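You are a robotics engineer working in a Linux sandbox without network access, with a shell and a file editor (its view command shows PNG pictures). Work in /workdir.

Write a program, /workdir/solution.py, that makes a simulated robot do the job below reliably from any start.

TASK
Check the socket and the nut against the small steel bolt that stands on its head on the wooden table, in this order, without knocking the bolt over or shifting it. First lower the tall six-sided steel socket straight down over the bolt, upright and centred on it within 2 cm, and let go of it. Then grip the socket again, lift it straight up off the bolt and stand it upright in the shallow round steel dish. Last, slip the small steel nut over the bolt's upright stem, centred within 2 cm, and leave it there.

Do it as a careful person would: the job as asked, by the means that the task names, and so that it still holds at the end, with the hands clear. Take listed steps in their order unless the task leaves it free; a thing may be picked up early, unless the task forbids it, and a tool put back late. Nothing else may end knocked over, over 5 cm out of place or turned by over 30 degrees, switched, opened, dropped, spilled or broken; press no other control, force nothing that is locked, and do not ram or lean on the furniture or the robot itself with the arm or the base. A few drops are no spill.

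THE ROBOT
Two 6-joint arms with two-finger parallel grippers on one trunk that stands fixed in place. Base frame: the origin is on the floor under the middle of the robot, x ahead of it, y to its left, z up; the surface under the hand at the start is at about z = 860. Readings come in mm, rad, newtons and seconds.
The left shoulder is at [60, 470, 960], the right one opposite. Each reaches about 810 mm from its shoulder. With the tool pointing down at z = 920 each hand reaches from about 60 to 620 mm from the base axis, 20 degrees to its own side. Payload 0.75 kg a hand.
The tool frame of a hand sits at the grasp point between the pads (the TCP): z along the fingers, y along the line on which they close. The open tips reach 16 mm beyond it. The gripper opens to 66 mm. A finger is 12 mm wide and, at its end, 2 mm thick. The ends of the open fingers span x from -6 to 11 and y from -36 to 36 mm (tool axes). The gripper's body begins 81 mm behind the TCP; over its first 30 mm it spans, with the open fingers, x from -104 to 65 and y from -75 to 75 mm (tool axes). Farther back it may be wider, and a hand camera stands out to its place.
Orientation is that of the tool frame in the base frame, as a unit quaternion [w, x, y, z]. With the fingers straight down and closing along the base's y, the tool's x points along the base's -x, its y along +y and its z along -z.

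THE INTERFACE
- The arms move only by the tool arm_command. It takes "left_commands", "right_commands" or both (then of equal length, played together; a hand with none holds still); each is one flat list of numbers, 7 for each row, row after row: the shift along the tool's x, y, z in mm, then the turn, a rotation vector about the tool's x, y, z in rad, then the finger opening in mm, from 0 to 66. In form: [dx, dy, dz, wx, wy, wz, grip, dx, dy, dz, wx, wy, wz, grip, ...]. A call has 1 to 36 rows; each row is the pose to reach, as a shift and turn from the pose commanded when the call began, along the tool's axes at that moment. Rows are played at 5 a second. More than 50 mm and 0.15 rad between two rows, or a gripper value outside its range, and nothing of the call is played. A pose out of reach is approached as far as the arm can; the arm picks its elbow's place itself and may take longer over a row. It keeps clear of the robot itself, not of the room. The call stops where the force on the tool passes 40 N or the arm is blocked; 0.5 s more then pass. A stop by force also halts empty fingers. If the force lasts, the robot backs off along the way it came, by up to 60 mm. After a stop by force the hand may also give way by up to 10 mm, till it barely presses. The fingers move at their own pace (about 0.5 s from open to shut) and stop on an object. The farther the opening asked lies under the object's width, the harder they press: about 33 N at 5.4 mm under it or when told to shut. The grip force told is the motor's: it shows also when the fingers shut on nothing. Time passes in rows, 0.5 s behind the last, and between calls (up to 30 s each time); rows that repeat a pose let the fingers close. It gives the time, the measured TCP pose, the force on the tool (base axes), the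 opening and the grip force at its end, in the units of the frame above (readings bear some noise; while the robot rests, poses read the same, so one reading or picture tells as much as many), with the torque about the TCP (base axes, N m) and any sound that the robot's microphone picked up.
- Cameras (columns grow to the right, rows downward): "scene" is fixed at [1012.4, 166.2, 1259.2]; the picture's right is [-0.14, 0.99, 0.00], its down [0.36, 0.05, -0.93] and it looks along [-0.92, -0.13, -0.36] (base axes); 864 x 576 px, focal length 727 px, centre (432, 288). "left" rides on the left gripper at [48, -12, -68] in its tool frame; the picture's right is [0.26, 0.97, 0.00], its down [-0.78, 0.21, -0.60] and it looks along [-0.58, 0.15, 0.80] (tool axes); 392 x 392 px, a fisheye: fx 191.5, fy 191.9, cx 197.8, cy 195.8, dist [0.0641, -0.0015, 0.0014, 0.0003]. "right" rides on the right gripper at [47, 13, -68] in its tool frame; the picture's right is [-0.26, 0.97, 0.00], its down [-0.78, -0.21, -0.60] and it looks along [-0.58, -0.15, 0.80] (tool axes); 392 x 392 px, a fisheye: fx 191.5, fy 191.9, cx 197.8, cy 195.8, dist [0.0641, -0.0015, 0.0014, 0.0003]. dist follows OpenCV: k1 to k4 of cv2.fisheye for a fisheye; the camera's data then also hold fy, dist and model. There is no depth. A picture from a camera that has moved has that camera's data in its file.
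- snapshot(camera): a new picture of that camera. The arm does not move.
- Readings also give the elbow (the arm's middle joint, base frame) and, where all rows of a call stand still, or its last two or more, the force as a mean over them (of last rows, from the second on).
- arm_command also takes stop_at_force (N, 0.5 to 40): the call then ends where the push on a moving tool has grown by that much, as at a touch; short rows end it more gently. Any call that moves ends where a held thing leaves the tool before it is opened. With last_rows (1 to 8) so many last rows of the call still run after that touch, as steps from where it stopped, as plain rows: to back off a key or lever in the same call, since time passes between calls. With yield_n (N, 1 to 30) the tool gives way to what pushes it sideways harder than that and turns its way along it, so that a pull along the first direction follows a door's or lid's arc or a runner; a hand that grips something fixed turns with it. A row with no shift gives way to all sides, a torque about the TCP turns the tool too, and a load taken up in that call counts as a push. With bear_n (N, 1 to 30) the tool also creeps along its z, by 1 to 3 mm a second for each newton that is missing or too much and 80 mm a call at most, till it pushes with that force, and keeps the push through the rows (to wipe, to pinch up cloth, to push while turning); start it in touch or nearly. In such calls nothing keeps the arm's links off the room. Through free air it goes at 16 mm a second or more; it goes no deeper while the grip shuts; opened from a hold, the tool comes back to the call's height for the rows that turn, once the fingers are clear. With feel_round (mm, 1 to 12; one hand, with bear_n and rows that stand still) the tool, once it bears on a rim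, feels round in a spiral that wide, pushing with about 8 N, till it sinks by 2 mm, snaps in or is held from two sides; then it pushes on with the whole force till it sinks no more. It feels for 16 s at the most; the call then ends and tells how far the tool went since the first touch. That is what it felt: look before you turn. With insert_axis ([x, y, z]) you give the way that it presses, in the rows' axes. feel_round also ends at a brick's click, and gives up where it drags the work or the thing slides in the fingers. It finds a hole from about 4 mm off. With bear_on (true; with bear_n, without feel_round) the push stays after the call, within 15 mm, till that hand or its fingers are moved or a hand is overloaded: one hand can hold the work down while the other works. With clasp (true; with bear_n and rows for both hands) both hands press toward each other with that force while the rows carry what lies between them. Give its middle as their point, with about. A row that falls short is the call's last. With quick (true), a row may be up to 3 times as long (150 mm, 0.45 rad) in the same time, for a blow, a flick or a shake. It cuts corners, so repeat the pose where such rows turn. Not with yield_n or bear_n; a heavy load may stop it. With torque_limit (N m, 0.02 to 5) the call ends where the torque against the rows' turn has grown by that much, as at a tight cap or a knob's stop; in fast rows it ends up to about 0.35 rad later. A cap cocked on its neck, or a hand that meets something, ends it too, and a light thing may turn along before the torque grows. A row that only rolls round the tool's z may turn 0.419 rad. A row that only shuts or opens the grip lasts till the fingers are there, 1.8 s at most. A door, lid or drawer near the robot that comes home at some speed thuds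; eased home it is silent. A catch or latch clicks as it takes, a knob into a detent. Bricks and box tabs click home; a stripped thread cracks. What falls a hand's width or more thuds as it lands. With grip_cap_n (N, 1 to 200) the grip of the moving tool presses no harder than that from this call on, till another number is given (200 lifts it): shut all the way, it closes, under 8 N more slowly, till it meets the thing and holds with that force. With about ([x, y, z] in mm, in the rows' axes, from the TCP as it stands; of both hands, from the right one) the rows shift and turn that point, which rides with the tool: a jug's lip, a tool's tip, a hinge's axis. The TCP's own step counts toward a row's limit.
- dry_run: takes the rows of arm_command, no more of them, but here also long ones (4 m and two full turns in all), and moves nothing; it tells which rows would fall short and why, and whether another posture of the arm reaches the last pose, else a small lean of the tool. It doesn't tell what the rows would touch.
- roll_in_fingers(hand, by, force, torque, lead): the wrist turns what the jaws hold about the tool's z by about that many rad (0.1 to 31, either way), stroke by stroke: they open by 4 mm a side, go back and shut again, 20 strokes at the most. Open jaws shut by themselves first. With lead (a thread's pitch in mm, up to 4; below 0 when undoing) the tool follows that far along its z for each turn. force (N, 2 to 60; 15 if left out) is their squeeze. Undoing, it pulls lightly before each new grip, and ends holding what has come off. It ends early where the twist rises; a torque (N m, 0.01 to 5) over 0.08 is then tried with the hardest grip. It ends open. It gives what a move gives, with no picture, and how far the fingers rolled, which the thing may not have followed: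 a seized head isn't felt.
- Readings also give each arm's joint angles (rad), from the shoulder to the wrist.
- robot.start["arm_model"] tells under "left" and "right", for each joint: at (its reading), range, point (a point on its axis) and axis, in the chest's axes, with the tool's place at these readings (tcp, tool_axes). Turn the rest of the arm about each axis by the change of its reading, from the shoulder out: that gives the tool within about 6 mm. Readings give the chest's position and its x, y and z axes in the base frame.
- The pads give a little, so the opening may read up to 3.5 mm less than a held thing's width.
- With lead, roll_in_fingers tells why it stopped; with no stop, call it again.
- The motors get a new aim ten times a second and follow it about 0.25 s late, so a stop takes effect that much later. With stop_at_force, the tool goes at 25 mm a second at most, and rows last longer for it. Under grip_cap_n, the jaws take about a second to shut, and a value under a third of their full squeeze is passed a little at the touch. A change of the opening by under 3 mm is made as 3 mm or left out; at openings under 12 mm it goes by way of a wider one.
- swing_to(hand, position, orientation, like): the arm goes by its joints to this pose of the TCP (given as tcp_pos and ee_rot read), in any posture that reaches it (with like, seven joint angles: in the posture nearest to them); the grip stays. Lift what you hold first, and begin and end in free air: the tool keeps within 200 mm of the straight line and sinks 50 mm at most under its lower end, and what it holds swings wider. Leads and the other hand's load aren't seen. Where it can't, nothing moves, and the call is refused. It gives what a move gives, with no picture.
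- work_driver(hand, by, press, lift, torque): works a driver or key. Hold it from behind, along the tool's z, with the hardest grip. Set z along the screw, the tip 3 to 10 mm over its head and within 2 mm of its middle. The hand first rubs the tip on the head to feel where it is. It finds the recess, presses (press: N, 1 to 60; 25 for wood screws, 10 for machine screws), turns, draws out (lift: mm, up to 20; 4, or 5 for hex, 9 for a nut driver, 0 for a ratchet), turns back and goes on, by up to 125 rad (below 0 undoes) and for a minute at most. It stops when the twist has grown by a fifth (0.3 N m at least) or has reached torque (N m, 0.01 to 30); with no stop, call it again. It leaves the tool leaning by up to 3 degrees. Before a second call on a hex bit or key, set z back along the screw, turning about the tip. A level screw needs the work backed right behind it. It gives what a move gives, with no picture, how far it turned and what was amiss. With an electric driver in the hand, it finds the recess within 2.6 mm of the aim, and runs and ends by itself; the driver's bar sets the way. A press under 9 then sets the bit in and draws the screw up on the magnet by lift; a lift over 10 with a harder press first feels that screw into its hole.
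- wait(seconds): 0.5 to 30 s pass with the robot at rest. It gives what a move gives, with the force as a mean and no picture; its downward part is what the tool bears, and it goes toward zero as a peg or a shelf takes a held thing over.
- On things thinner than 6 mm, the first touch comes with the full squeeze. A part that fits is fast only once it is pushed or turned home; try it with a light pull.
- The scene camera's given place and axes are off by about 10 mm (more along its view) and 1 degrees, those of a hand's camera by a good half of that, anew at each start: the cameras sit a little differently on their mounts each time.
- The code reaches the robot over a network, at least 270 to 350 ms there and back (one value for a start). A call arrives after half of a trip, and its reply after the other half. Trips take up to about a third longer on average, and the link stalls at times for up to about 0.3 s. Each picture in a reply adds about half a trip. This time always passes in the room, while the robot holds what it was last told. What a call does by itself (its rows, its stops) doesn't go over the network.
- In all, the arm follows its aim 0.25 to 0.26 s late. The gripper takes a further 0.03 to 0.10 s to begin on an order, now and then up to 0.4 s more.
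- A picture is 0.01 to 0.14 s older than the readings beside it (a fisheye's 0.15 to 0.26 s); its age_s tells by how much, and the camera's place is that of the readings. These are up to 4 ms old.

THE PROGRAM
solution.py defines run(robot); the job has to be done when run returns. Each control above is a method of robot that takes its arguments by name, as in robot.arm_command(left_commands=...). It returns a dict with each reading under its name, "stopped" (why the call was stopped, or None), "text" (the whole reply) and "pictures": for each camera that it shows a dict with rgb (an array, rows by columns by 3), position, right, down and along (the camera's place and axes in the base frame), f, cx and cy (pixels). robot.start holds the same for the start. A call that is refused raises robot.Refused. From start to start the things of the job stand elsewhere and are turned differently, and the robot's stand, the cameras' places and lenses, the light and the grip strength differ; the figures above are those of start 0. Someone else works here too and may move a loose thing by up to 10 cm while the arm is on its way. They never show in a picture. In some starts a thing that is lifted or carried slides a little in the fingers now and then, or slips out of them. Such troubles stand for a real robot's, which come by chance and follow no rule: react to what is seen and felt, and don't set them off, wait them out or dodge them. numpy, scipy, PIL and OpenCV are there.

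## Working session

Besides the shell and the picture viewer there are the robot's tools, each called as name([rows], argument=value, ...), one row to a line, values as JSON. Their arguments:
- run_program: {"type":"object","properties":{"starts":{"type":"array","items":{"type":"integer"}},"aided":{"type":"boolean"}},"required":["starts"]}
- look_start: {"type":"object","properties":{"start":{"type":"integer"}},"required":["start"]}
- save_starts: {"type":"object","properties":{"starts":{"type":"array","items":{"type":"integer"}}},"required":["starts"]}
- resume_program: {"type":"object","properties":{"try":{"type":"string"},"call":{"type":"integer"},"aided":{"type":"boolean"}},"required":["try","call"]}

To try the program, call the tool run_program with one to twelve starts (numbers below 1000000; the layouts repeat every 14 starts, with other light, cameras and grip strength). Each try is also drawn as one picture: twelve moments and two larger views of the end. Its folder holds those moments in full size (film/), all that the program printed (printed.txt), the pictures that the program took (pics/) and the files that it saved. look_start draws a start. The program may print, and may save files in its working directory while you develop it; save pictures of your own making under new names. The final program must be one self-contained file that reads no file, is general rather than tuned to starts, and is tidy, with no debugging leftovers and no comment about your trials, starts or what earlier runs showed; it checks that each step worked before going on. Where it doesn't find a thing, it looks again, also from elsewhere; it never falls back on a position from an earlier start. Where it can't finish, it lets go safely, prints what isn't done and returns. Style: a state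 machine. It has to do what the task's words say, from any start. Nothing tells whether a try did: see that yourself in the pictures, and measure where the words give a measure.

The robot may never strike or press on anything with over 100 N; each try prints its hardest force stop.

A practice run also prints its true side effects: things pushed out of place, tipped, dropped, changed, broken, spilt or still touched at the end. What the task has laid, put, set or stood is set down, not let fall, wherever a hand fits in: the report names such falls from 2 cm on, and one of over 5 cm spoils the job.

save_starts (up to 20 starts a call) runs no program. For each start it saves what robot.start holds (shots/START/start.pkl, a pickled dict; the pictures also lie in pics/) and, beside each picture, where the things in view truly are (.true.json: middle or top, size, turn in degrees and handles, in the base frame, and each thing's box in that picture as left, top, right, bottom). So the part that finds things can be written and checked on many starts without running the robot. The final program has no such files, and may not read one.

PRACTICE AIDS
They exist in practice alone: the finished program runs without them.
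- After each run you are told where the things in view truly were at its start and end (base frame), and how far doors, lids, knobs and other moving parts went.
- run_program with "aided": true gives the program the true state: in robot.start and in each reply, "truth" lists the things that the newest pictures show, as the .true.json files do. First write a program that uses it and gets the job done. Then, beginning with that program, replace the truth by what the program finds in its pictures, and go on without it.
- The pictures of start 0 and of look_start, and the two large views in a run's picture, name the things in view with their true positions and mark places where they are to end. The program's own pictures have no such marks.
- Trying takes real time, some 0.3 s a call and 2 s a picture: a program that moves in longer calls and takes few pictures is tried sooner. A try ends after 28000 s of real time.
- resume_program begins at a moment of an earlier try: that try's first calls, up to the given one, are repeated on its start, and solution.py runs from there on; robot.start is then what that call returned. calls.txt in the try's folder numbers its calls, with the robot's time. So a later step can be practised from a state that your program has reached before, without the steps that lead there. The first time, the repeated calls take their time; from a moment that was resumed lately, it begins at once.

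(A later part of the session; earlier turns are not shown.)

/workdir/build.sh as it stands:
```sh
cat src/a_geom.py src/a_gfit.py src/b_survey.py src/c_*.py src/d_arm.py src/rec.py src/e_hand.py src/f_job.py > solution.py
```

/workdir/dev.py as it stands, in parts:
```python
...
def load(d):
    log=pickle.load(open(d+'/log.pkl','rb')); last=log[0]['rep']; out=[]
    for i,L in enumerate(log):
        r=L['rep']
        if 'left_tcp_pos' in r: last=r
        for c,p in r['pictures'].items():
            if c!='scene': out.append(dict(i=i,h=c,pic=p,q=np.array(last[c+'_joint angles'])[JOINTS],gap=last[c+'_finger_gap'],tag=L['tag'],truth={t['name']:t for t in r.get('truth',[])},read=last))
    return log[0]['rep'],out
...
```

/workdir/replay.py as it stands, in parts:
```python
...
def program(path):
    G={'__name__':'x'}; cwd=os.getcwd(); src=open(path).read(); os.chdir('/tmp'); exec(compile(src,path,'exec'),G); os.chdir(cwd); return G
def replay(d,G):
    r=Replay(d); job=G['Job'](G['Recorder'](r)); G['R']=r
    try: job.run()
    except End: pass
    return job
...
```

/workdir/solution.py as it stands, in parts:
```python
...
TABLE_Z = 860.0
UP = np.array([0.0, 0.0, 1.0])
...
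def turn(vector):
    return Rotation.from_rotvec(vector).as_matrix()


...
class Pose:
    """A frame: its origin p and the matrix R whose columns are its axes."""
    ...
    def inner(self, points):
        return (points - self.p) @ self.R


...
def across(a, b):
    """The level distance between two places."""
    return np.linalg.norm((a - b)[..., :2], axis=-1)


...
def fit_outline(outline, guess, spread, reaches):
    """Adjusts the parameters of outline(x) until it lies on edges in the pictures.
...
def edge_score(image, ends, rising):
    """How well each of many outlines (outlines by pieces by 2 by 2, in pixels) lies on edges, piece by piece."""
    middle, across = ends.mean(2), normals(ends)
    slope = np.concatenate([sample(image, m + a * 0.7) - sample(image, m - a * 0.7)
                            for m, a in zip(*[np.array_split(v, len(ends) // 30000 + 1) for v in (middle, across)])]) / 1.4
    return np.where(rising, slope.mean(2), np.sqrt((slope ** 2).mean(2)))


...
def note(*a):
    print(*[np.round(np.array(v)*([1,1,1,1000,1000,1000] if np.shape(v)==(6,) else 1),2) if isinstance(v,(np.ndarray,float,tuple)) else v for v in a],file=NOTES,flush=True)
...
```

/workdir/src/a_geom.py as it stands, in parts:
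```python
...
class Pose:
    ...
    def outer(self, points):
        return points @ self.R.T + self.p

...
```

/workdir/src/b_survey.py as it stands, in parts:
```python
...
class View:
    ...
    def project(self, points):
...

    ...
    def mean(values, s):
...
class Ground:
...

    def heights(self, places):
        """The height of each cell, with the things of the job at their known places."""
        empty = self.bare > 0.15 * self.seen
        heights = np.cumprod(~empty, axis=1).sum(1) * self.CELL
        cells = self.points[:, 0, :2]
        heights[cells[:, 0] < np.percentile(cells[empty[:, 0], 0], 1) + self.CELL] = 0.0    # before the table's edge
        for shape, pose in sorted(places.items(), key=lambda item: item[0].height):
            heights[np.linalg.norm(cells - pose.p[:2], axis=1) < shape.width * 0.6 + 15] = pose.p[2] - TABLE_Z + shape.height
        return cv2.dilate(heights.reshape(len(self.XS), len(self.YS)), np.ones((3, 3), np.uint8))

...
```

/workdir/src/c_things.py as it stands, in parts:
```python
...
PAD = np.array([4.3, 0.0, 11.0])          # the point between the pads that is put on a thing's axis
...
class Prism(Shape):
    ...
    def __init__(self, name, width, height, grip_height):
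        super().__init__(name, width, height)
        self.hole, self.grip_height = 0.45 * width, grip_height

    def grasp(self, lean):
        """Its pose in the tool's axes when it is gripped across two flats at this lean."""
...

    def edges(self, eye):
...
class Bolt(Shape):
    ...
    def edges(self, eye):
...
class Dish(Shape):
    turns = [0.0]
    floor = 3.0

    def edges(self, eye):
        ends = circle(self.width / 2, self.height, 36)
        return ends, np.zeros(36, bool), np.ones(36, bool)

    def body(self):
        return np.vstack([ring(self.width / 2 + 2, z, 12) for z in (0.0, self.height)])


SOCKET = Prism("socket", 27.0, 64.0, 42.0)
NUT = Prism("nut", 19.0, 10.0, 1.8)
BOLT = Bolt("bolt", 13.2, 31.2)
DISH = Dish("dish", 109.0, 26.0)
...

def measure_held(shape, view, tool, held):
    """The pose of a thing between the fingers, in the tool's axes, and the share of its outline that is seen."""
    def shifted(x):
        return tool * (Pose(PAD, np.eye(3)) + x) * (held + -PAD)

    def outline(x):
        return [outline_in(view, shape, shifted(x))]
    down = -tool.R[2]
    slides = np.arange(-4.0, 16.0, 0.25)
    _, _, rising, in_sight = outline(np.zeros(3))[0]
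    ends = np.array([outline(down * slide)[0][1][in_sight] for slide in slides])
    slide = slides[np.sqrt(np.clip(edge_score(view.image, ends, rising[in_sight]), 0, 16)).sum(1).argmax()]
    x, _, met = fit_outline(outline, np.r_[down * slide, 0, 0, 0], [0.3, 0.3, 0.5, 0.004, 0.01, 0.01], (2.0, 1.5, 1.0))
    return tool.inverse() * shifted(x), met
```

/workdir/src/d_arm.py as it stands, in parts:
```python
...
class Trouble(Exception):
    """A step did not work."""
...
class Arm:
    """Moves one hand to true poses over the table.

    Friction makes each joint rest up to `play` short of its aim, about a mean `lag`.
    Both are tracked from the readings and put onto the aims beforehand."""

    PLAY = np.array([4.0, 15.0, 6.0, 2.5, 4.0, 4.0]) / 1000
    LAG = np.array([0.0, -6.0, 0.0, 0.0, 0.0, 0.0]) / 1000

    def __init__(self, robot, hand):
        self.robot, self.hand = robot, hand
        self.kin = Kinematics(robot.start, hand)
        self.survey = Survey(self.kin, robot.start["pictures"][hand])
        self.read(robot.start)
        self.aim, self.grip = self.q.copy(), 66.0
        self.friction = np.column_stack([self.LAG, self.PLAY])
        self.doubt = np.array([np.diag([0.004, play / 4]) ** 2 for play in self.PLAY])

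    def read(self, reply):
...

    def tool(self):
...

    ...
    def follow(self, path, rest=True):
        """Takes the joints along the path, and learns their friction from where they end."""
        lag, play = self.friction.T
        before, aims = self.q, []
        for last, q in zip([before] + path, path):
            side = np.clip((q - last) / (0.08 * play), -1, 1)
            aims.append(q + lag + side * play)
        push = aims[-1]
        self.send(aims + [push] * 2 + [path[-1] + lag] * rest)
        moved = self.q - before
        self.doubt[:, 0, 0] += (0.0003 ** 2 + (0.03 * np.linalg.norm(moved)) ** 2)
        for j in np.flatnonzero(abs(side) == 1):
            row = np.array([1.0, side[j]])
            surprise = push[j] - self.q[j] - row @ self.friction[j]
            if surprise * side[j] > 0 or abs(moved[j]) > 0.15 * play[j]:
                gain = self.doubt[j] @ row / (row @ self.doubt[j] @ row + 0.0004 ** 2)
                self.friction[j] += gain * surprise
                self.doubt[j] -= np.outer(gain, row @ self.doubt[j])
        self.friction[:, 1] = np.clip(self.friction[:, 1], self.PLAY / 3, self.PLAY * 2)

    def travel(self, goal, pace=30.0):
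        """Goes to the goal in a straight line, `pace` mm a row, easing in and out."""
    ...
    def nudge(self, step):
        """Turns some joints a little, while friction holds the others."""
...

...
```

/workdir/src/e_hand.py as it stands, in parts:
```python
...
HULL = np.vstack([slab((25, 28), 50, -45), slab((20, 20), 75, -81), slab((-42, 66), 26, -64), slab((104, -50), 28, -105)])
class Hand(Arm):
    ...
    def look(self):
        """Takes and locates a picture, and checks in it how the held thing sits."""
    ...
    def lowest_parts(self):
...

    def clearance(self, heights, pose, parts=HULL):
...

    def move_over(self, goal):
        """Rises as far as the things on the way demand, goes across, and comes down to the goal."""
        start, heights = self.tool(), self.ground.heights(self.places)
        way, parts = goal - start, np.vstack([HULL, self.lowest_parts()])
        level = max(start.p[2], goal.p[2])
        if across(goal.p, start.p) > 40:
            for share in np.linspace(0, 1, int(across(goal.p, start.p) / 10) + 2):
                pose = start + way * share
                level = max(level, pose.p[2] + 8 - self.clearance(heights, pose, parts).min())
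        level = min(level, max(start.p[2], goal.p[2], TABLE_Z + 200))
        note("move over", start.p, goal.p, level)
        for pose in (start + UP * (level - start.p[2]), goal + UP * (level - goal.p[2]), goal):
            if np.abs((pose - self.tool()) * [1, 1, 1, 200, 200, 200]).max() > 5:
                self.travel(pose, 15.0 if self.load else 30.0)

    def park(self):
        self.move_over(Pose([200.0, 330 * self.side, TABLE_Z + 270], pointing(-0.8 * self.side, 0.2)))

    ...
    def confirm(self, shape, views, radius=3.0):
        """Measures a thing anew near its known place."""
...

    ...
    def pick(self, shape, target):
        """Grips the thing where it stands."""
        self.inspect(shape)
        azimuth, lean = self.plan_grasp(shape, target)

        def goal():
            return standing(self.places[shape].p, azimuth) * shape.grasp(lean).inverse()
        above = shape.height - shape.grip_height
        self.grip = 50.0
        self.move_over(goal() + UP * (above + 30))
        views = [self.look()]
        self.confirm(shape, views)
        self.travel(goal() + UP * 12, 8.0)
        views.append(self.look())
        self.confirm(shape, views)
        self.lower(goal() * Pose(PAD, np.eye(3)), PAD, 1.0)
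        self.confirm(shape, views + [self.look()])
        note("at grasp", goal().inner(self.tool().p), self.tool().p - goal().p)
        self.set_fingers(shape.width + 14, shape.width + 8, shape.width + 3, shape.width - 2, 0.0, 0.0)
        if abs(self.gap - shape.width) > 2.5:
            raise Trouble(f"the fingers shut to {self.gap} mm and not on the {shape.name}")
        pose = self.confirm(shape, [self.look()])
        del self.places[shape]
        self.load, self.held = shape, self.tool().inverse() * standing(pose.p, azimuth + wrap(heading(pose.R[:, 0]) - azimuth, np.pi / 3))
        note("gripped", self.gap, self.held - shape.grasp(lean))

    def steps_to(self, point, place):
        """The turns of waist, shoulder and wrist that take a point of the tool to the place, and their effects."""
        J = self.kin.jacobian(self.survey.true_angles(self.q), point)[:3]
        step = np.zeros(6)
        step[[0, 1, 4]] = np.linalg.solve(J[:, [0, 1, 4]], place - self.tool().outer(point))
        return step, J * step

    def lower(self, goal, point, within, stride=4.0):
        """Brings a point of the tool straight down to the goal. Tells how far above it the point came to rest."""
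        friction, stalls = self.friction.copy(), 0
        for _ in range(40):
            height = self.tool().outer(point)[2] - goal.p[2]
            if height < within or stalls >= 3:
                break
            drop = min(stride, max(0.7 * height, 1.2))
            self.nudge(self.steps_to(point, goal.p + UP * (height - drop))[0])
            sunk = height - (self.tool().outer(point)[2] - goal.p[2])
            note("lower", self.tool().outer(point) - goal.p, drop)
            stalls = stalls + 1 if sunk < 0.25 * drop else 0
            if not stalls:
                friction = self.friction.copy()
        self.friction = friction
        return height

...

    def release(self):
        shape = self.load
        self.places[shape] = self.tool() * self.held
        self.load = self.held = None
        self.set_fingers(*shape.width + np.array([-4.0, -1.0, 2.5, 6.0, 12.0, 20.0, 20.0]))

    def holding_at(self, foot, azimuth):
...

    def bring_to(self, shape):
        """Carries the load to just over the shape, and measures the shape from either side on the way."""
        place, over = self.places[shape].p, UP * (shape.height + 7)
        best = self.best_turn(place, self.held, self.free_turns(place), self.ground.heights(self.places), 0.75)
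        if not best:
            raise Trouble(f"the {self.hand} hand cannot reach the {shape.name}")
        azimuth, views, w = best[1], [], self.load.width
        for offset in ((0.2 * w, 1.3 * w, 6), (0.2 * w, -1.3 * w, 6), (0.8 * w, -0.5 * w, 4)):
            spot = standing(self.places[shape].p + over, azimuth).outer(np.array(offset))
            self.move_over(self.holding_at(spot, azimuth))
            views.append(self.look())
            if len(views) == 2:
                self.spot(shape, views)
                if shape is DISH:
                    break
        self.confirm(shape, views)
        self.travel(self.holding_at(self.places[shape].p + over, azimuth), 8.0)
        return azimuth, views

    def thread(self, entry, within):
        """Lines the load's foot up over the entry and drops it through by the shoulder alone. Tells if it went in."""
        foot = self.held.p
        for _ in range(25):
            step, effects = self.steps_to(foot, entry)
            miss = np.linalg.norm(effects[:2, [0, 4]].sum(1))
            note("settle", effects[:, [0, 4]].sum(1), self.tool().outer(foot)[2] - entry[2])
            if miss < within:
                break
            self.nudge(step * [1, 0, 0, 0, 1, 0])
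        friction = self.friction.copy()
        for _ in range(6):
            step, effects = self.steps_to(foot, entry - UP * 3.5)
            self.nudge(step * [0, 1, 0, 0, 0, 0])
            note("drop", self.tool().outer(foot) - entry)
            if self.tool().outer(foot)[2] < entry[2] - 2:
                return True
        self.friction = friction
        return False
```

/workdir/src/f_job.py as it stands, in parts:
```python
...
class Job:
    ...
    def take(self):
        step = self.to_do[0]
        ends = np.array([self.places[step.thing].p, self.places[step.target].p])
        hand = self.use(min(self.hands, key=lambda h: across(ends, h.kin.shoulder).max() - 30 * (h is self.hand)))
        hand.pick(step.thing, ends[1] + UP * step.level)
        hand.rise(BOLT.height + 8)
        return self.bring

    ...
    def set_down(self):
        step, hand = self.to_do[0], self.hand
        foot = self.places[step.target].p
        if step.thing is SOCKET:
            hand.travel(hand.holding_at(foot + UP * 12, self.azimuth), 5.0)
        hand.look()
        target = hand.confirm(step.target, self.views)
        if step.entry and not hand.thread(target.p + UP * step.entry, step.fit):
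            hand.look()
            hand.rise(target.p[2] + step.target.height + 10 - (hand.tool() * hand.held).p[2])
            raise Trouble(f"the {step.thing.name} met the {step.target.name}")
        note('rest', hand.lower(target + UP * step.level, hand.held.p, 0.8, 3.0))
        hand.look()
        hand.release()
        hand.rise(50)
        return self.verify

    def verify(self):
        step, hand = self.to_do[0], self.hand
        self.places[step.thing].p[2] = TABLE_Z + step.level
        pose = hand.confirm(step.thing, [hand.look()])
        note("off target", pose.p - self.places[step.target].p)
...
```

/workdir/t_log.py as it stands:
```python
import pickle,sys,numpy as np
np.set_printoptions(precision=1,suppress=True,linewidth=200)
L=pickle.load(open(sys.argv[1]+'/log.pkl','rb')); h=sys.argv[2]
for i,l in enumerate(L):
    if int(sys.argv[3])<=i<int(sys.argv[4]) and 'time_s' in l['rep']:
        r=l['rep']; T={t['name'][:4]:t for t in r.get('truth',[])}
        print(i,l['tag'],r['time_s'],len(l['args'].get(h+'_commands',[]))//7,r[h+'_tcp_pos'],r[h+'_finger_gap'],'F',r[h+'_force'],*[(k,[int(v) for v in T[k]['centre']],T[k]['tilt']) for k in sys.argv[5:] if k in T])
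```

View /workdir/pics/a.png

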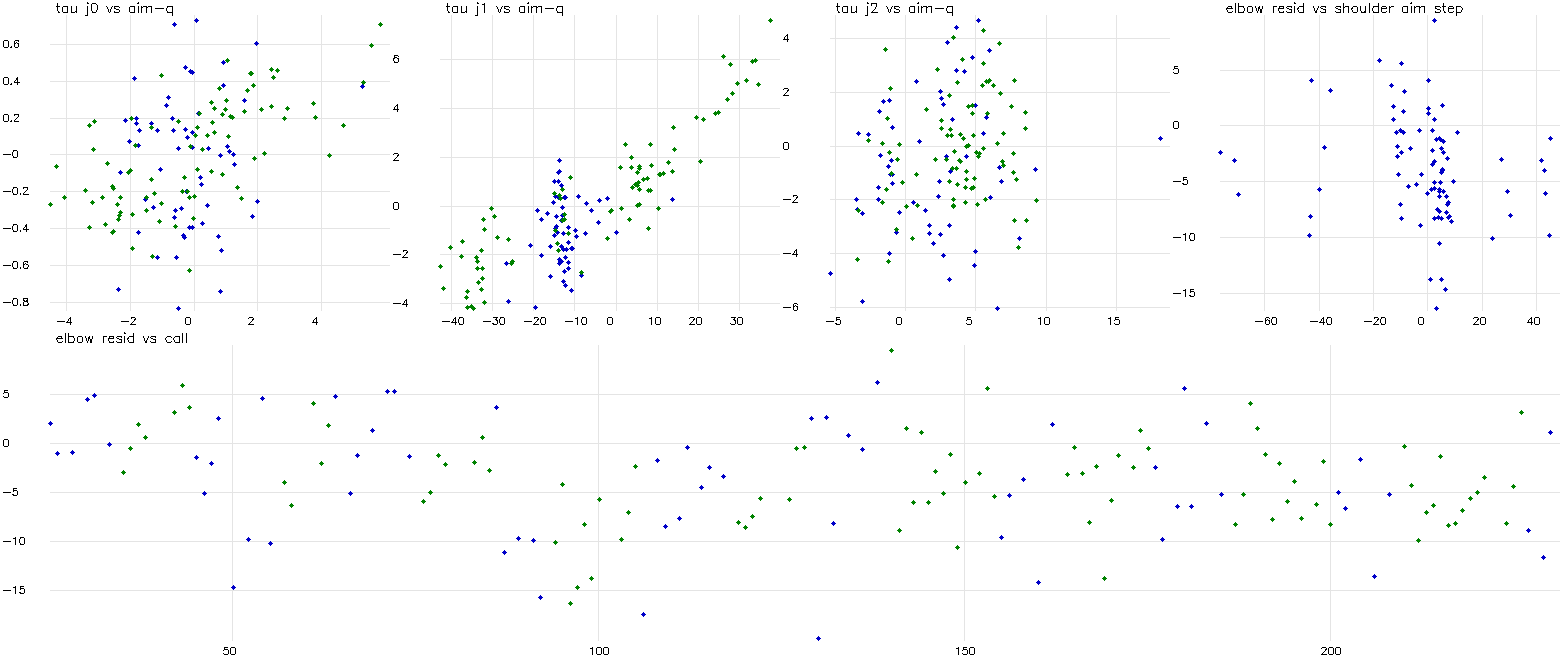

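```bash
cd /workdir && cat > t_n4.py <<'E'
import pickle,numpy as np,itertools
np.set_printoptions(precision=1,suppress=True,linewidth=200)
O=pickle.load(open('/tmp/nudges.pkl','rb'))
runs=sorted({(o['run'],o['hand']) for o in O})
for j in range(6):
    D=[]
    for key in runs:
        S=[]
        for o in O:
            if (o['run'],o['hand'])!=key: continue
            lag,play=o['f'][j]; side=np.clip((o['want'][j]-o['last'][j])/(0.08*play),-1,1); moved=o['q']-o['q0']
            ok=abs(side)==1 and abs(moved[j])>0.15*play and (o['want'][j]+lag+side*play-o['q'][j])*side<0.045-0.035*(j!=1 and j!=2)+0.013*(side<0)*(j==1)-0.025*(side>0)*(j==1)
            S.append((ok,side,(o['want'][j]+lag+side*play-o['q'][j])*1000,np.linalg.norm(moved),o['n']))
        D.append(np.array(S,float))
        X=D[-1][D[-1][:,0]>0]
        if len(X)>15:
            for nm,m in(('nudge',X[:,4]==1),('travel',X[:,4]>1)):
                if m.sum()>6: c=np.linalg.lstsq(np.c_[np.ones(m.sum()),X[m,1]],X[m,2],rcond=None)[0]; print('  j',j,key[0][-1],key[1],nm,m.sum(),c,'sd %.1f'%np.std(X[m,2]-c[0]-c[1]*X[m,1]))
    best=[]
    for R,q0,q1 in itertools.product((0.5,1,2,3,5),(0,0.3,0.6,1.2),(0,5,15,30)):
        e=[]
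        for S in D:
            x=np.array([(0,-12,2,0,-3,0)[j],(2.6,18,7.2,2.5,2.5,3)[j]],float); P=np.diag([3.**2,(x[1]/4)**2])
            for ok,side,y,mv,n in S:
                P[0,0]+=q0**2+(q1*mv)**2
                if ok:
                    r=np.array([1,side]); s=y-r@x; e.append(s); g=P@r/(r@P@r+R*R); x+=g*s; P-=np.outer(g,r@P)
        best.append((np.sqrt(np.mean(np.square(e))),R,q0,q1))
    print(j,np.array(sorted(best)[:3]).ravel(),'old',[b[0].round(1) for b in best if b[1:]==(0.5,0.3,30)])
E
python3 t_n4.py
```

```text
  j 0 1 left nudge 46 [0.1 2.3] sd 1.3
  j 0 1 left travel 42 [-0.1  2.4] sd 1.5
  j 0 3 left nudge 15 [1.4 1.9] sd 1.4
  j 0 3 left travel 21 [1.5 1.3] sd 2.2
0 [2.6 5.  0.6 0.  2.6 5.  0.3 0.  2.6 5.  1.2 0. ] old [np.float64(3.4)]
  j 1 1 left nudge 57 [-13.5  20.1] sd 3.9
  j 1 1 left travel 40 [-10.9  17.9] sd 6.6
  j 1 3 left nudge 18 [-13.4  20.5] sd 2.5
  j 1 3 left travel 18 [-9.5 18.2] sd 8.2
1 [6.9 5.  0.6 5.  6.9 5.  0.3 5.  6.9 5.  0.  5. ] old [np.float64(8.0)]
  j 2 1 left nudge 9 [0.7 7.4] sd 2.6
  j 2 1 left travel 56 [2.  7.3] sd 4.2
  j 2 3 left travel 28 [1.7 5.4] sd 3.6
2 [5.7 5.  0.3 0.  5.7 5.  0.  0.  5.7 3.  0.3 0. ] old [np.float64(7.3)]
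  j 3 1 left nudge 9 [3.  1.2] sd 2.0
  j 3 1 left travel 49 [1.9 0.6] sd 2.8
  j 3 3 left travel 24 [-1.7  1.8] sd 3.3
3 [3.7 3.  0.  0.  3.7 3.  0.3 0.  3.7 3.  0.6 0. ] old [np.float64(4.5)]
  j 4 1 left nudge 68 [-4.   1.4] sd 3.3
  j 4 1 left travel 56 [-3.1  1.2] sd 3.1
  j 4 3 left nudge 16 [-6.   2.2] sd 4.0
  j 4 3 left travel 26 [-4.5  2.5] sd 3.6
4 [3.7 5.  0.6 0.  3.7 5.  0.  5.  3.7 5.  0.3 5. ] old [np.float64(4.6)]
  j 5 1 left nudge 8 [-0.2  2.5] sd 2.4
  j 5 1 left travel 48 [-1.2  1.7] sd 2.1
  j 5 3 left travel 26 [0.7 3.1] sd 2.9
5 [3.6 5.  0.3 0.  3.6 5.  0.6 0.  3.6 5.  0.  0. ] old [np.float64(4.8)]
```

```bash
cd /workdir
python3 - <<'E'
s=open('src/d_arm.py').read()
s=s.replace('np.array([4.0, 15.0, 6.0, 2.5, 4.0, 4.0]) / 1000','np.array([2.3, 19.0, 7.0, 1.5, 1.8, 2.3]) / 1000').replace('np.array([0.0, -6.0, 0.0, 0.0, 0.0, 0.0]) / 1000','''np.array([0.0, -11.0, 2.0, 0.0, -3.0, 0.0]) / 1000
    NOISE = np.array([2.5, 4.0, 5.0, 3.0, 4.0, 3.0]) / 1000          # of the motors' aims, anew at each move''')
s=s.replace('np.diag([0.004, play / 4])','np.diag([0.003, play / 4])')
s=s.replace('(0.0003 ** 2 + (0.03 * np.linalg.norm(moved)) ** 2)','0.0004 ** 2 + (0.005 * np.linalg.norm(moved)) ** 2').replace('+ 0.0004 ** 2)','+ self.NOISE[j] ** 2)')
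open('src/d_arm.py','w').write(s)

s=open('src/c_things.py').read()
a=s.index('def measure_held(')
s=s[:a]+'''def measure_held(shape, view, tool, held):
    """The pose of a thing between the fingers, in the tool's axes, and the share of its outline that is seen."""
    def shifted(x):
        return (Pose(PAD, np.eye(3)) + x) * (held + -PAD)

    def outline(x):
        pose = shifted(x)
        ends, _, in_sight = shape.edges((tool * pose).inner(view.pose.p))
        ends = pose.outer(ends)
        between_pads = abs(ends[..., 1].mean(1)) < shape.width / 2 - 0.5
        return [(view.image, view.project(tool.outer(ends)), False, in_sight & between_pads)]
    down = -tool.R[2]
    slides = np.arange(-0.1, 0.7, 0.005) * shape.height
    in_sight = outline(np.zeros(3))[0][3]
    ends = np.array([outline(down * slide)[0][1][in_sight] for slide in slides])
    score = np.sqrt(np.clip(edge_score(view.image, ends, False), 0, 16)).sum(1)
    slide = slides[score.argmax()] if score.max() > 1.1 * score[abs(slides) < 0.5].max() else 0.0
    spread = np.array([0.4, 0.4, 0.3, 0.005, 0.005, 0.015]) * (3 if slide else 1)
    x, _, met = fit_outline(outline, np.r_[down * slide, 0, 0, 0], spread, (2.0, 1.5, 1.0))
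    return shifted(x), met
'''
s=s.replace('27.0, 64.0, 42.0)','27.0, 64.0, 32.0)').replace('floor = 3.0','floor = 4.0')
s=s.replace('''        self.hole, self.grip_height = 0.45 * width, grip_height
''','''        self.hole, self.grip_height = 0.45 * width, grip_height
        self.margin = 8 + height / 6          # room kept under it when carried, in case it slides
''')
open('src/c_things.py','w').write(s)

s=open('src/b_survey.py').read()
s=s.replace('''    def heights(self, places):''','''    def clear(self, shape, pose):
        """Notes that a thing of the job no longer stands there."""
        gone = across(self.points[:, 0], pose.p) < shape.width * 0.6 + 20
        self.bare[gone] = self.seen[gone] = self.seen[gone] + 1

    def heights(self, places):''').replace('np.linalg.norm(cells - pose.p[:2], axis=1)','across(cells, pose.p[:2])')
open('src/b_survey.py','w').write(s)

s=open('src/e_hand.py').read()
a=s.index('    def move_over('); b=s.index('    def park(')
s=s[:a]+'''    def move_over(self, goal):
        """Rises as far as the things on the way demand, goes across, and comes down to the goal."""
        start, heights = self.tool(), self.ground.heights(self.places)
        way, parts = goal - start, np.vstack([HULL, self.lowest_parts()])
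        level, margin = 0.0, self.load.margin if self.load else 10.0
        for share in np.linspace(0, 1, int(across(goal.p, start.p) / 10) + 2):
            pose = start + way * share
            level = max(level, pose.p[2] + margin - self.clearance(heights, pose, parts).min())
        level = min(level, TABLE_Z + 200 if across(goal.p, start.p) > 80 else max(start.p[2], goal.p[2]))
        note("move over", start.p, goal.p, level)
        corners = [pose + UP * (level - pose.p[2]) for pose in (start, goal) if level > pose.p[2] + 4]
        for pose in corners + [goal]:
            self.travel(pose, 15.0 if self.load else 30.0)

'''+s[b:]
a=s.index('        pose = self.confirm(shape, [self.look()])\n        del'); b=s.index('    def steps_to(')
s=s[:a]+'''        tool, pose = self.tool(), self.places.pop(shape)
        self.ground.clear(shape, pose)
        tilt = turn([0.0, np.pi - np.arctan2(-tool.R[2, 0], -tool.R[2, 2]), 0.0]).T
        middle = tool.inner(pose.p + UP * shape.grip_height) * [1, 0, 1]
        self.load, self.held = shape, Pose(middle - tilt[:, 2] * shape.grip_height, tilt)
        note("gripped", self.gap, self.held - shape.grasp(lean))
        self.look()

'''+s[b:]
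a=s.index('    def lower('); b=s.index('    def release(')
s=s[:a]+'''    def lower(self, goal, point, within):
        """Brings a point of the tool straight down to the goal. Tells how far above it the point came to rest."""
        stalls = 0
        for _ in range(30):
            height = self.tool().outer(point)[2] - goal[2]
            if height < within or stalls == 3:
                break
            drop = min(6.0, max(0.7 * height, 1.5)) + stalls
            self.nudge(self.steps_to(point, goal + UP * (height - drop))[0])
            stalls = stalls + 1 if self.tool().outer(point)[2] - goal[2] > height - 0.4 else 0
            note("lower", self.tool().outer(point) - goal, drop)
        return height

    def rise(self, by):
        """Goes straight up, the first part without stirring the elbow."""
        start = self.tool()
        self.nudge(self.steps_to(PAD, start.outer(PAD) + UP * min(by, 12.0))[0])
        note("rise", self.tool().outer(PAD) - start.outer(PAD))
        if by > 12:
            self.travel(start + UP * by, 8.0)
        note("rise", self.tool().outer(PAD) - start.outer(PAD))

'''+s[b:]
s=s.replace('self.lower(goal() * Pose(PAD, np.eye(3)), PAD, 1.0)','self.lower(goal().outer(PAD), PAD, 1.0)')
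s=s.replace('UP * (shape.height + 7)','UP * (shape.height + self.load.margin)')
s=s.replace('((0.2 * w, 1.3 * w, 6), (0.2 * w, -1.3 * w, 6), (0.8 * w, -0.5 * w, 4))','((0.2 * w, 1.3 * w, 0), (0.2 * w, -1.3 * w, 0), (0.9 * w, -0.5 * w, 0))').replace('if shape is DISH:','if self.load is SOCKET:')
a=s.index('    def thread(')
s=s[:a]+'''    def thread(self, entry, within):
        """Lines the load's foot up over the entry and drops it through by the shoulder alone. Tells if it went in."""
        foot, touches = self.held.p, 0
        for _ in range(25):
            step, effects = self.steps_to(foot, entry)
            note("settle", effects[:, [0, 4]].sum(1), self.tool().outer(foot)[2] - entry[2])
            if np.linalg.norm(effects[:2, [0, 4]].sum(1)) < within:
                break
            self.nudge(step * [1, 0, 0, 0, 1, 0])
        for _ in range(5):
            self.nudge(self.steps_to(foot, entry - UP * 3.5)[0] * [0, 1, 0, 0, 0, 0])
            note("drop", self.tool().outer(foot) - entry)
            depth = entry[2] - self.tool().outer(foot)[2]
            touches += depth > -1.5
            if depth > 1.5 or touches == 2:
                break
        return depth > 1.5
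'''
open('src/e_hand.py','w').write(s)

s=open('src/f_job.py').read()
s=s.replace('''        hand.rise(BOLT.height + 8)
        return self.bring''','''        hand.rise(step.thing.margin + BOLT.height * (step.target is DISH))
        hand.look()
        return self.bring''')
a=s.index('        if step.thing is SOCKET:\n            hand.travel'); b=s.index('        hand.look()\n        hand.release()')
s=s[:a]+'''        hand.look()
        if step.thing is SOCKET:
            hand.travel(hand.holding_at(foot + UP * 13, self.azimuth), 5.0)
            hand.look()
        target = hand.confirm(step.target, self.views).p
        if step.entry:
            for attempt in range(2):
                if hand.thread(target + UP * step.entry, step.fit):
                    break
                hand.rise(6)
                hand.look()
            else:
                hand.rise(target[2] + step.target.height + step.thing.margin - (hand.tool() * hand.held).p[2])
                raise Trouble(f"the {step.thing.name} met the {step.target.name}")
        note('rest', hand.lower(target + UP * step.level, hand.held.p, 0.8))
'''+s[b:]
open('src/f_job.py','w').write(s)
E
cat > rep.py <<'E'
"""short report of runs: rep.py NNN"""
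import sys,glob,pickle,re,numpy as np
for d in sorted(glob.glob('runs/%s_*'%sys.argv[1]),key=lambda d:int(d.split('start')[1])):
    N=open(d+'/notes.txt').read().splitlines(); L=pickle.load(open(d+'/log.pkl','rb'))
    ev=[]; K={}; first={}; rel=None; prev={}
    for i,l in enumerate(L):
        r=l['rep']
        for t in r.get('truth',[]):
            n=t['name']; c=np.array(t['centre']); first.setdefault(n,c)
            held=[h for h in('left','right') if h+'_tcp_pos' in r and np.linalg.norm(np.array(r[h+'_tcp_pos'])-c)<70]
            if n in K and 'time_s' in r and np.linalg.norm(c-K[n])>12 and not held and n not in prev: ev.append('%d:%s MOVED %s'%(i,n[:6],(c-K[n]).astype(int)))
            if 'time_s' in r:
                prev.pop(n,None)
                if held: prev[n]=1
                K[n]=c
        if r.get('stopped'): ev.append('%d:%s STOP %s'%(i,l['tag'],r['stopped'][:60]))
    slides=[x for x in N if x.startswith('held') and np.linalg.norm(np.array(re.search(r'\[(.*?)\]',x).group(1).split(),float)[:3])>1.5]
    drops=[re.sub(r'\s+',' ',x[5:]) for x in N[max([i for i,x in enumerate(N) if 'take slip' in x][:1] or [len(N)]):] if x.startswith('drop')]
    b=K.get('bolt',0)-first.get('bolt',0)
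    print(d[5:],'bolt',b,'plans',[re.sub(r'\s+',' ',x[5:]) for x in N if x.startswith('plan')])
    print('    nut drops',*drops)
    for x in ev+slides+[x for x in N if x.startswith(('TROUBLE','look'))][2:]: print('   ',re.sub(r'\s+',' ',x)[:150])
E
sh build.sh; python3 -c "exec(open('solution.py').read())"
```

```text
(no output)
```

run_program(starts=[1,2,3,4,5], aided=true)

```text
start 1: the program ran to its end; ended at 452 s after 270 calls; force stops 0; side effects: dish nut is still touched; picture: runs/015_start1/film.png
truly, at the start (base frame, mm): deep plug socket middle [290.0, 157.0, 892.0], turned -98.0 degrees; bolt middle [343.0, 87.0, 876.0], turned -98.0 degrees; parts dish middle [474.0, 79.0, 873.0], turned 16.0 degrees; nut middle [300.0, -4.0, 865.0], turned -152.0 degrees; mixing cup middle [300.0, -200.0, 911.0], turned -90.0 degrees; two-cycle oil bottle cap middle [500.0, -200.0, 1004.0], turned -90.0 degrees; shop rag middle [302.0, -272.0, 865.0], its own corners [[343.0, -258.0, 861.0], [337.0, -255.0, 862.0], [327.0, -253.0, 861.0], [333.0, -223.0, 865.0]], 33% lying open; two-cycle oil bottle middle [500.0, -200.0, 935.0], turned -90.0 degrees; stir stick middle [240.0, -330.0, 863.0], turned -90.0 degrees; coolant overflow tank middle [610.0, -80.0, 920.0], turned -90.0 degrees; coolant bottle cap middle [560.0, -310.0, 1004.0], turned -90.0 degrees; mixing fuel bottle cap middle [450.0, -410.0, 1004.0], turned -90.0 degrees; coolant bottle middle [560.0, -310.0, 935.0], turned -90.0 degrees; mixing fuel bottle middle [450.0, -410.0, 935.0], turned -90.0 degrees
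truly, at the end (base frame, mm): deep plug socket middle [474.0, 80.0, 896.0], turned -102.0 degrees; bolt middle [344.0, 86.0, 876.0], turned -97.0 degrees; parts dish middle [474.0, 79.0, 873.0], turned 16.0 degrees; nut middle [344.0, 86.0, 906.0], turned -113.0 degrees; stir stick middle [240.0, -330.0, 863.0], turned -90.0 degrees; mixing cup middle [300.0, -200.0, 911.0], turned -90.0 degrees; mixing fuel bottle cap middle [450.0, -410.0, 1004.0], turned -90.0 degrees; shop rag middle [302.0, -272.0, 865.0], its own corners [[343.0, -258.0, 861.0], [337.0, -255.0, 862.0], [327.0, -253.0, 861.0], [333.0, -223.0, 865.0]], 33% lying open; coolant overflow tank middle [610.0, -80.0, 920.0], turned -90.0 degrees; two-cycle oil bottle middle [500.0, -200.0, 935.0], turned -90.0 degrees; mixing fuel bottle middle [450.0, -410.0, 935.0], turned -90.0 degrees; two-cycle oil bottle cap middle [500.0, -200.0, 1004.0], turned -90.0 degrees; rubber stamp middle [620.0, 300.0, 899.0], turned -180.0 degrees; coolant bottle cap middle [560.0, -310.0, 1004.0], turned -90.0 degrees; service card middle [600.0, 400.0, 861.0], turned -180.0 degrees; coolant bottle middle [560.0, -310.0, 935.0], turned -90.0 degrees
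the nut met the bolt
the nut met the bolt
the nut met the bolt
the nut met the bolt
the nut met the bolt
the nut met the bolt
Not done: slip the nut over the bolt

start 2: the program crashed; ended at 310 s after 178 calls; force stops 0; side effects: dish nut is still touched; picture: runs/015_start2/film.png
truly, at the start (base frame, mm): deep plug socket middle [240.0, 59.0, 892.0], turned -17.0 degrees; bolt middle [358.0, 15.0, 876.0], turned -158.0 degrees; parts dish middle [454.0, -20.0, 873.0], turned 99.0 degrees; nut middle [341.0, -211.0, 865.0], turned -177.0 degrees; two-cycle oil bottle cap middle [500.0, -300.0, 1004.0], turned -90.0 degrees; mixing cup middle [300.0, -300.0, 911.0], turned -90.0 degrees; two-cycle oil bottle middle [500.0, -300.0, 935.0], turned -90.0 degrees; shop rag middle [302.0, -372.0, 865.0], its own corners [[342.0, -358.0, 861.0], [337.0, -355.0, 862.0], [327.0, -353.0, 861.0], [333.0, -323.0, 865.0]], 33% lying open; coolant bottle cap middle [560.0, -410.0, 1004.0], turned -90.0 degrees; coolant overflow tank middle [610.0, -180.0, 920.0], turned -90.0 degrees; mixing fuel bottle cap middle [450.0, -510.0, 1004.0], turned -90.0 degrees; coolant bottle middle [560.0, -410.0, 935.0], turned -90.0 degrees; stir stick middle [240.0, -430.0, 863.0], turned -90.0 degrees; mixing fuel bottle middle [450.0, -510.0, 935.0], turned -90.0 degrees; rubber stamp middle [620.0, 200.0, 899.0], turned 180.0 degrees; service card middle [600.0, 300.0, 861.0], turned 180.0 degrees
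truly, at the end (base frame, mm): deep plug socket middle [451.0, -21.0, 896.0], turned -11.0 degrees; bolt middle [358.0, 15.0, 876.0], turned -158.0 degrees; parts dish middle [454.0, -20.0, 873.0], turned 99.0 degrees; nut middle [358.0, 18.0, 953.0], turned -119.0 degrees; coolant overflow tank middle [610.0, -180.0, 920.0], turned -90.0 degrees; rubber stamp middle [620.0, 200.0, 899.0], turned 180.0 degrees; mixing cup middle [294.0, -309.0, 911.0], turned -81.0 degrees; two-cycle oil bottle cap middle [500.0, -300.0, 1004.0], turned -90.0 degrees; two-cycle oil bottle middle [500.0, -300.0, 935.0], turned -90.0 degrees; service card middle [600.0, 300.0, 861.0], turned 180.0 degrees; shop rag middle [304.0, -378.0, 866.0], its own corners [[343.0, -360.0, 861.0], [338.0, -357.0, 862.0], [327.0, -358.0, 861.0], [331.0, -327.0, 865.0]], 34% lying open
Traceback (most recent call last):
  File "solution.py", line 1215, in run
    try: Job(robot).run()
         ~~~~~~~~~~~~~~^^
  File "solution.py", line 1204, in run
    state = state()
  File "solution.py", line 1161, in set_down
    if hand.thread(target + UP * step.entry, step.fit):
       ~~~~~~~~~~~^^^^^^^^^^^^^^^^^^^^^^^^^^^^^^^^^^^^
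  File "solution.py", line 1091, in thread
    self.nudge(self.steps_to(foot, entry - UP * 3.5)[0] * [0, 1, 0, 0, 0, 0])
    ~~~~~~~~~~^^^^^^^^^^^^^^^^^^^^^^^^^^^^^^^^^^^^^^^^^^^^^^^^^^^^^^^^^^^^^^^
  File "solution.py", line 818, in nudge
    self.follow([self.q + step], rest=False)
    ~~~~~~~~~~~^^^^^^^^^^^^^^^^^^^^^^^^^^^^^
  File "solution.py", line 790, in follow
    self.send(aims + [push] * 2 + [path[-1] + lag] * rest)
    ~~~~~~~~~^^^^^^^^^^^^^^^^^^^^^^^^^^^^^^^^^^^^^^^^^^^^^
  File "solution.py", line 774, in send
    reply = self.robot.arm_command(**{self.hand + "_commands": [float(v) for v in rows]}, **options)
  File "solution.py", line 839, in call
    rep = getattr(s.r, name)(**kw); s.log.append(dict(name=name, args=kw, rep=rep, tag=s.tag)); s.see(rep); return rep
Refused: row 1 steps farther than a row can; nothing moved

start 3: the program ran to its end; ended at 398 s after 214 calls; force stops 0; side effects: none; picture: runs/015_start3/film.png
truly, at the start (base frame, mm): deep plug socket middle [292.0, 88.0, 892.0], turned -92.0 degrees; bolt middle [409.0, -2.0, 876.0], turned -141.0 degrees; parts dish middle [603.0, 54.0, 873.0], turned 128.0 degrees; nut middle [292.0, -113.0, 865.0], turned 87.0 degrees; mixing cup middle [350.0, -250.0, 911.0], turned -90.0 degrees; shop rag middle [352.0, -322.0, 865.0], its own corners [[393.0, -308.0, 861.0], [387.0, -305.0, 862.0], [377.0, -303.0, 861.0], [383.0, -273.0, 865.0]], 33% lying open; two-cycle oil bottle cap middle [550.0, -250.0, 1004.0], turned -90.0 degrees; stir stick middle [290.0, -380.0, 863.0], turned -90.0 degrees; two-cycle oil bottle middle [550.0, -250.0, 935.0], turned -90.0 degrees; mixing fuel bottle cap middle [500.0, -460.0, 1004.0], turned -90.0 degrees; coolant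 overflow tank middle [660.0, -130.0, 920.0], turned -90.0 degrees; coolant bottle cap middle [610.0, -360.0, 1004.0], turned -90.0 degrees; mixing fuel bottle middle [500.0, -460.0, 935.0], turned -90.0 degrees; coolant bottle middle [610.0, -360.0, 935.0], turned -90.0 degrees
truly, at the end (base frame, mm): deep plug socket middle [600.0, 55.0, 896.0], turned 23.0 degrees; bolt middle [409.0, 0.0, 876.0], turned -141.0 degrees; parts dish middle [603.0, 54.0, 873.0], turned 128.0 degrees; nut middle [397.0, -57.0, 865.0], turned 23.0 degrees; mixing cup middle [350.0, -250.0, 911.0], turned -90.0 degrees; stir stick middle [290.0, -380.0, 863.0], turned -90.0 degrees; shop rag middle [352.0, -322.0, 865.0], its own corners [[393.0, -308.0, 861.0], [387.0, -305.0, 862.0], [377.0, -303.0, 861.0], [383.0, -273.0, 865.0]], 33% lying open; mixing fuel bottle cap middle [500.0, -460.0, 1004.0], turned -90.0 degrees; two-cycle oil bottle cap middle [550.0, -250.0, 1004.0], turned -90.0 degrees; mixing fuel bottle middle [500.0, -460.0, 935.0], turned -90.0 degrees; two-cycle oil bottle middle [550.0, -250.0, 935.0], turned -90.0 degrees; coolant bottle cap middle [610.0, -360.0, 1004.0], turned -90.0 degrees
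the nut met the bolt
the nut met the bolt

start 4: the program ran to its end; ended at 480 s after 291 calls; force stops 0; side effects: dish nut is still touched; picture: runs/015_start4/film.png
truly, at the start (base frame, mm): deep plug socket middle [356.0, 108.0, 892.0], turned 36.0 degrees; bolt middle [419.0, -63.0, 876.0], turned -125.0 degrees; parts dish middle [561.0, 67.0, 873.0], turned 17.0 degrees; nut middle [358.0, -134.0, 865.0], turned -174.0 degrees; mixing cup middle [350.0, -250.0, 911.0], turned -90.0 degrees; shop rag middle [352.0, -322.0, 865.0], its own corners [[393.0, -308.0, 861.0], [387.0, -305.0, 862.0], [377.0, -303.0, 861.0], [383.0, -273.0, 865.0]], 33% lying open; two-cycle oil bottle cap middle [550.0, -250.0, 1004.0], turned -90.0 degrees; stir stick middle [290.0, -380.0, 863.0], turned -90.0 degrees; two-cycle oil bottle middle [550.0, -250.0, 935.0], turned -90.0 degrees; mixing fuel bottle cap middle [500.0, -460.0, 1004.0], turned -90.0 degrees; coolant overflow tank middle [660.0, -130.0, 920.0], turned -90.0 degrees; coolant bottle cap middle [610.0, -360.0, 1004.0], turned -90.0 degrees; mixing fuel bottle middle [500.0, -460.0, 935.0], turned -90.0 degrees
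truly, at the end (base frame, mm): deep plug socket middle [560.0, 67.0, 896.0], turned 21.0 degrees; bolt middle [421.0, -63.0, 876.0], turned -122.0 degrees; parts dish middle [561.0, 67.0, 873.0], turned 17.0 degrees; nut middle [420.0, -63.0, 907.0], turned 169.0 degrees; mixing cup middle [350.0, -250.0, 911.0], turned -90.0 degrees; two-cycle oil bottle middle [550.0, -250.0, 935.0], turned -90.0 degrees; two-cycle oil bottle cap middle [550.0, -250.0, 1004.0], turned -90.0 degrees; coolant overflow tank middle [660.0, -130.0, 920.0], turned -90.0 degrees; shop rag middle [352.0, -322.0, 865.0], its own corners [[393.0, -308.0, 861.0], [387.0, -305.0, 862.0], [377.0, -303.0, 861.0], [383.0, -273.0, 865.0]], 33% lying open; stir stick middle [290.0, -380.0, 863.0], turned -90.0 degrees; coolant bottle middle [610.0, -360.0, 935.0], turned -90.0 degrees; coolant bottle cap middle [610.0, -360.0, 1004.0], turned -90.0 degrees; rubber stamp middle [670.0, 250.0, 899.0], turned -180.0 degrees; mixing fuel bottle middle [500.0, -460.0, 935.0], turned -90.0 degrees; mixing fuel bottle cap middle [500.0, -460.0, 1004.0], turned -90.0 degrees
the nut met the bolt
the nut met the bolt
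the nut met the bolt
the nut met the bolt
the nut met the bolt
the nut met the bolt
Not done: slip the nut over the bolt

start 5: the program ran to its end; ended at 95 s after 48 calls; force stops 0; side effects: plug socket tipped; deep plug socket was let fall 3 cm into its place; picture: runs/015_start5/film.png
truly, at the start (base frame, mm): deep plug socket middle [339.0, 191.0, 892.0], turned -65.0 degrees; bolt middle [437.0, 11.0, 876.0], turned 162.0 degrees; parts dish middle [541.0, 128.0, 873.0], turned -115.0 degrees; nut middle [402.0, -104.0, 865.0], turned 96.0 degrees; mixing cup middle [350.0, -200.0, 911.0], turned -90.0 degrees; shop rag middle [352.0, -272.0, 865.0], its own corners [[393.0, -258.0, 861.0], [387.0, -255.0, 862.0], [377.0, -253.0, 861.0], [383.0, -223.0, 865.0]], 33% lying open; two-cycle oil bottle cap middle [550.0, -200.0, 1004.0], turned -90.0 degrees; two-cycle oil bottle middle [550.0, -200.0, 935.0], turned -90.0 degrees; stir stick middle [290.0, -330.0, 863.0], turned -90.0 degrees; coolant overflow tank middle [660.0, -80.0, 920.0], turned -90.0 degrees; mixing fuel bottle cap middle [500.0, -410.0, 1004.0], turned -90.0 degrees; coolant bottle cap middle [610.0, -310.0, 1004.0], turned -90.0 degrees; rubber stamp middle [670.0, 300.0, 899.0], turned 180.0 degrees; mixing fuel bottle middle [500.0, -410.0, 935.0], turned -90.0 degrees; coolant bottle middle [610.0, -310.0, 935.0], turned -90.0 degrees
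truly, at the end (base frame, mm): deep plug socket middle [483.0, 95.0, 874.0], turned 26.0 degrees; bolt middle [437.0, 11.0, 876.0], turned 162.0 degrees; parts dish middle [541.0, 128.0, 873.0], turned -115.0 degrees; nut middle [402.0, -104.0, 865.0], turned 96.0 degrees; stir stick middle [290.0, -330.0, 863.0], turned -90.0 degrees; mixing cup middle [350.0, -200.0, 911.0], turned -90.0 degrees; shop rag middle [352.0, -272.0, 865.0], its own corners [[393.0, -258.0, 861.0], [387.0, -255.0, 862.0], [377.0, -253.0, 861.0], [383.0, -223.0, 865.0]], 33% lying open; mixing fuel bottle cap middle [500.0, -410.0, 1004.0], turned -90.0 degrees; mixing fuel bottle middle [500.0, -410.0, 935.0], turned -90.0 degrees; two-cycle oil bottle cap middle [550.0, -200.0, 1004.0], turned -90.0 degrees; two-cycle oil bottle middle [550.0, -200.0, 935.0], turned -90.0 degrees; coolant bottle cap middle [610.0, -310.0, 1004.0], turned -90.0 degrees
the left arm stopped in row 12 (left hand): the held thing left the tool; the commanded pose is now the measured one
Not done: lower the socket over the bolt
Not done: stand the socket in the dish
Not done: slip the nut over the bolt
```

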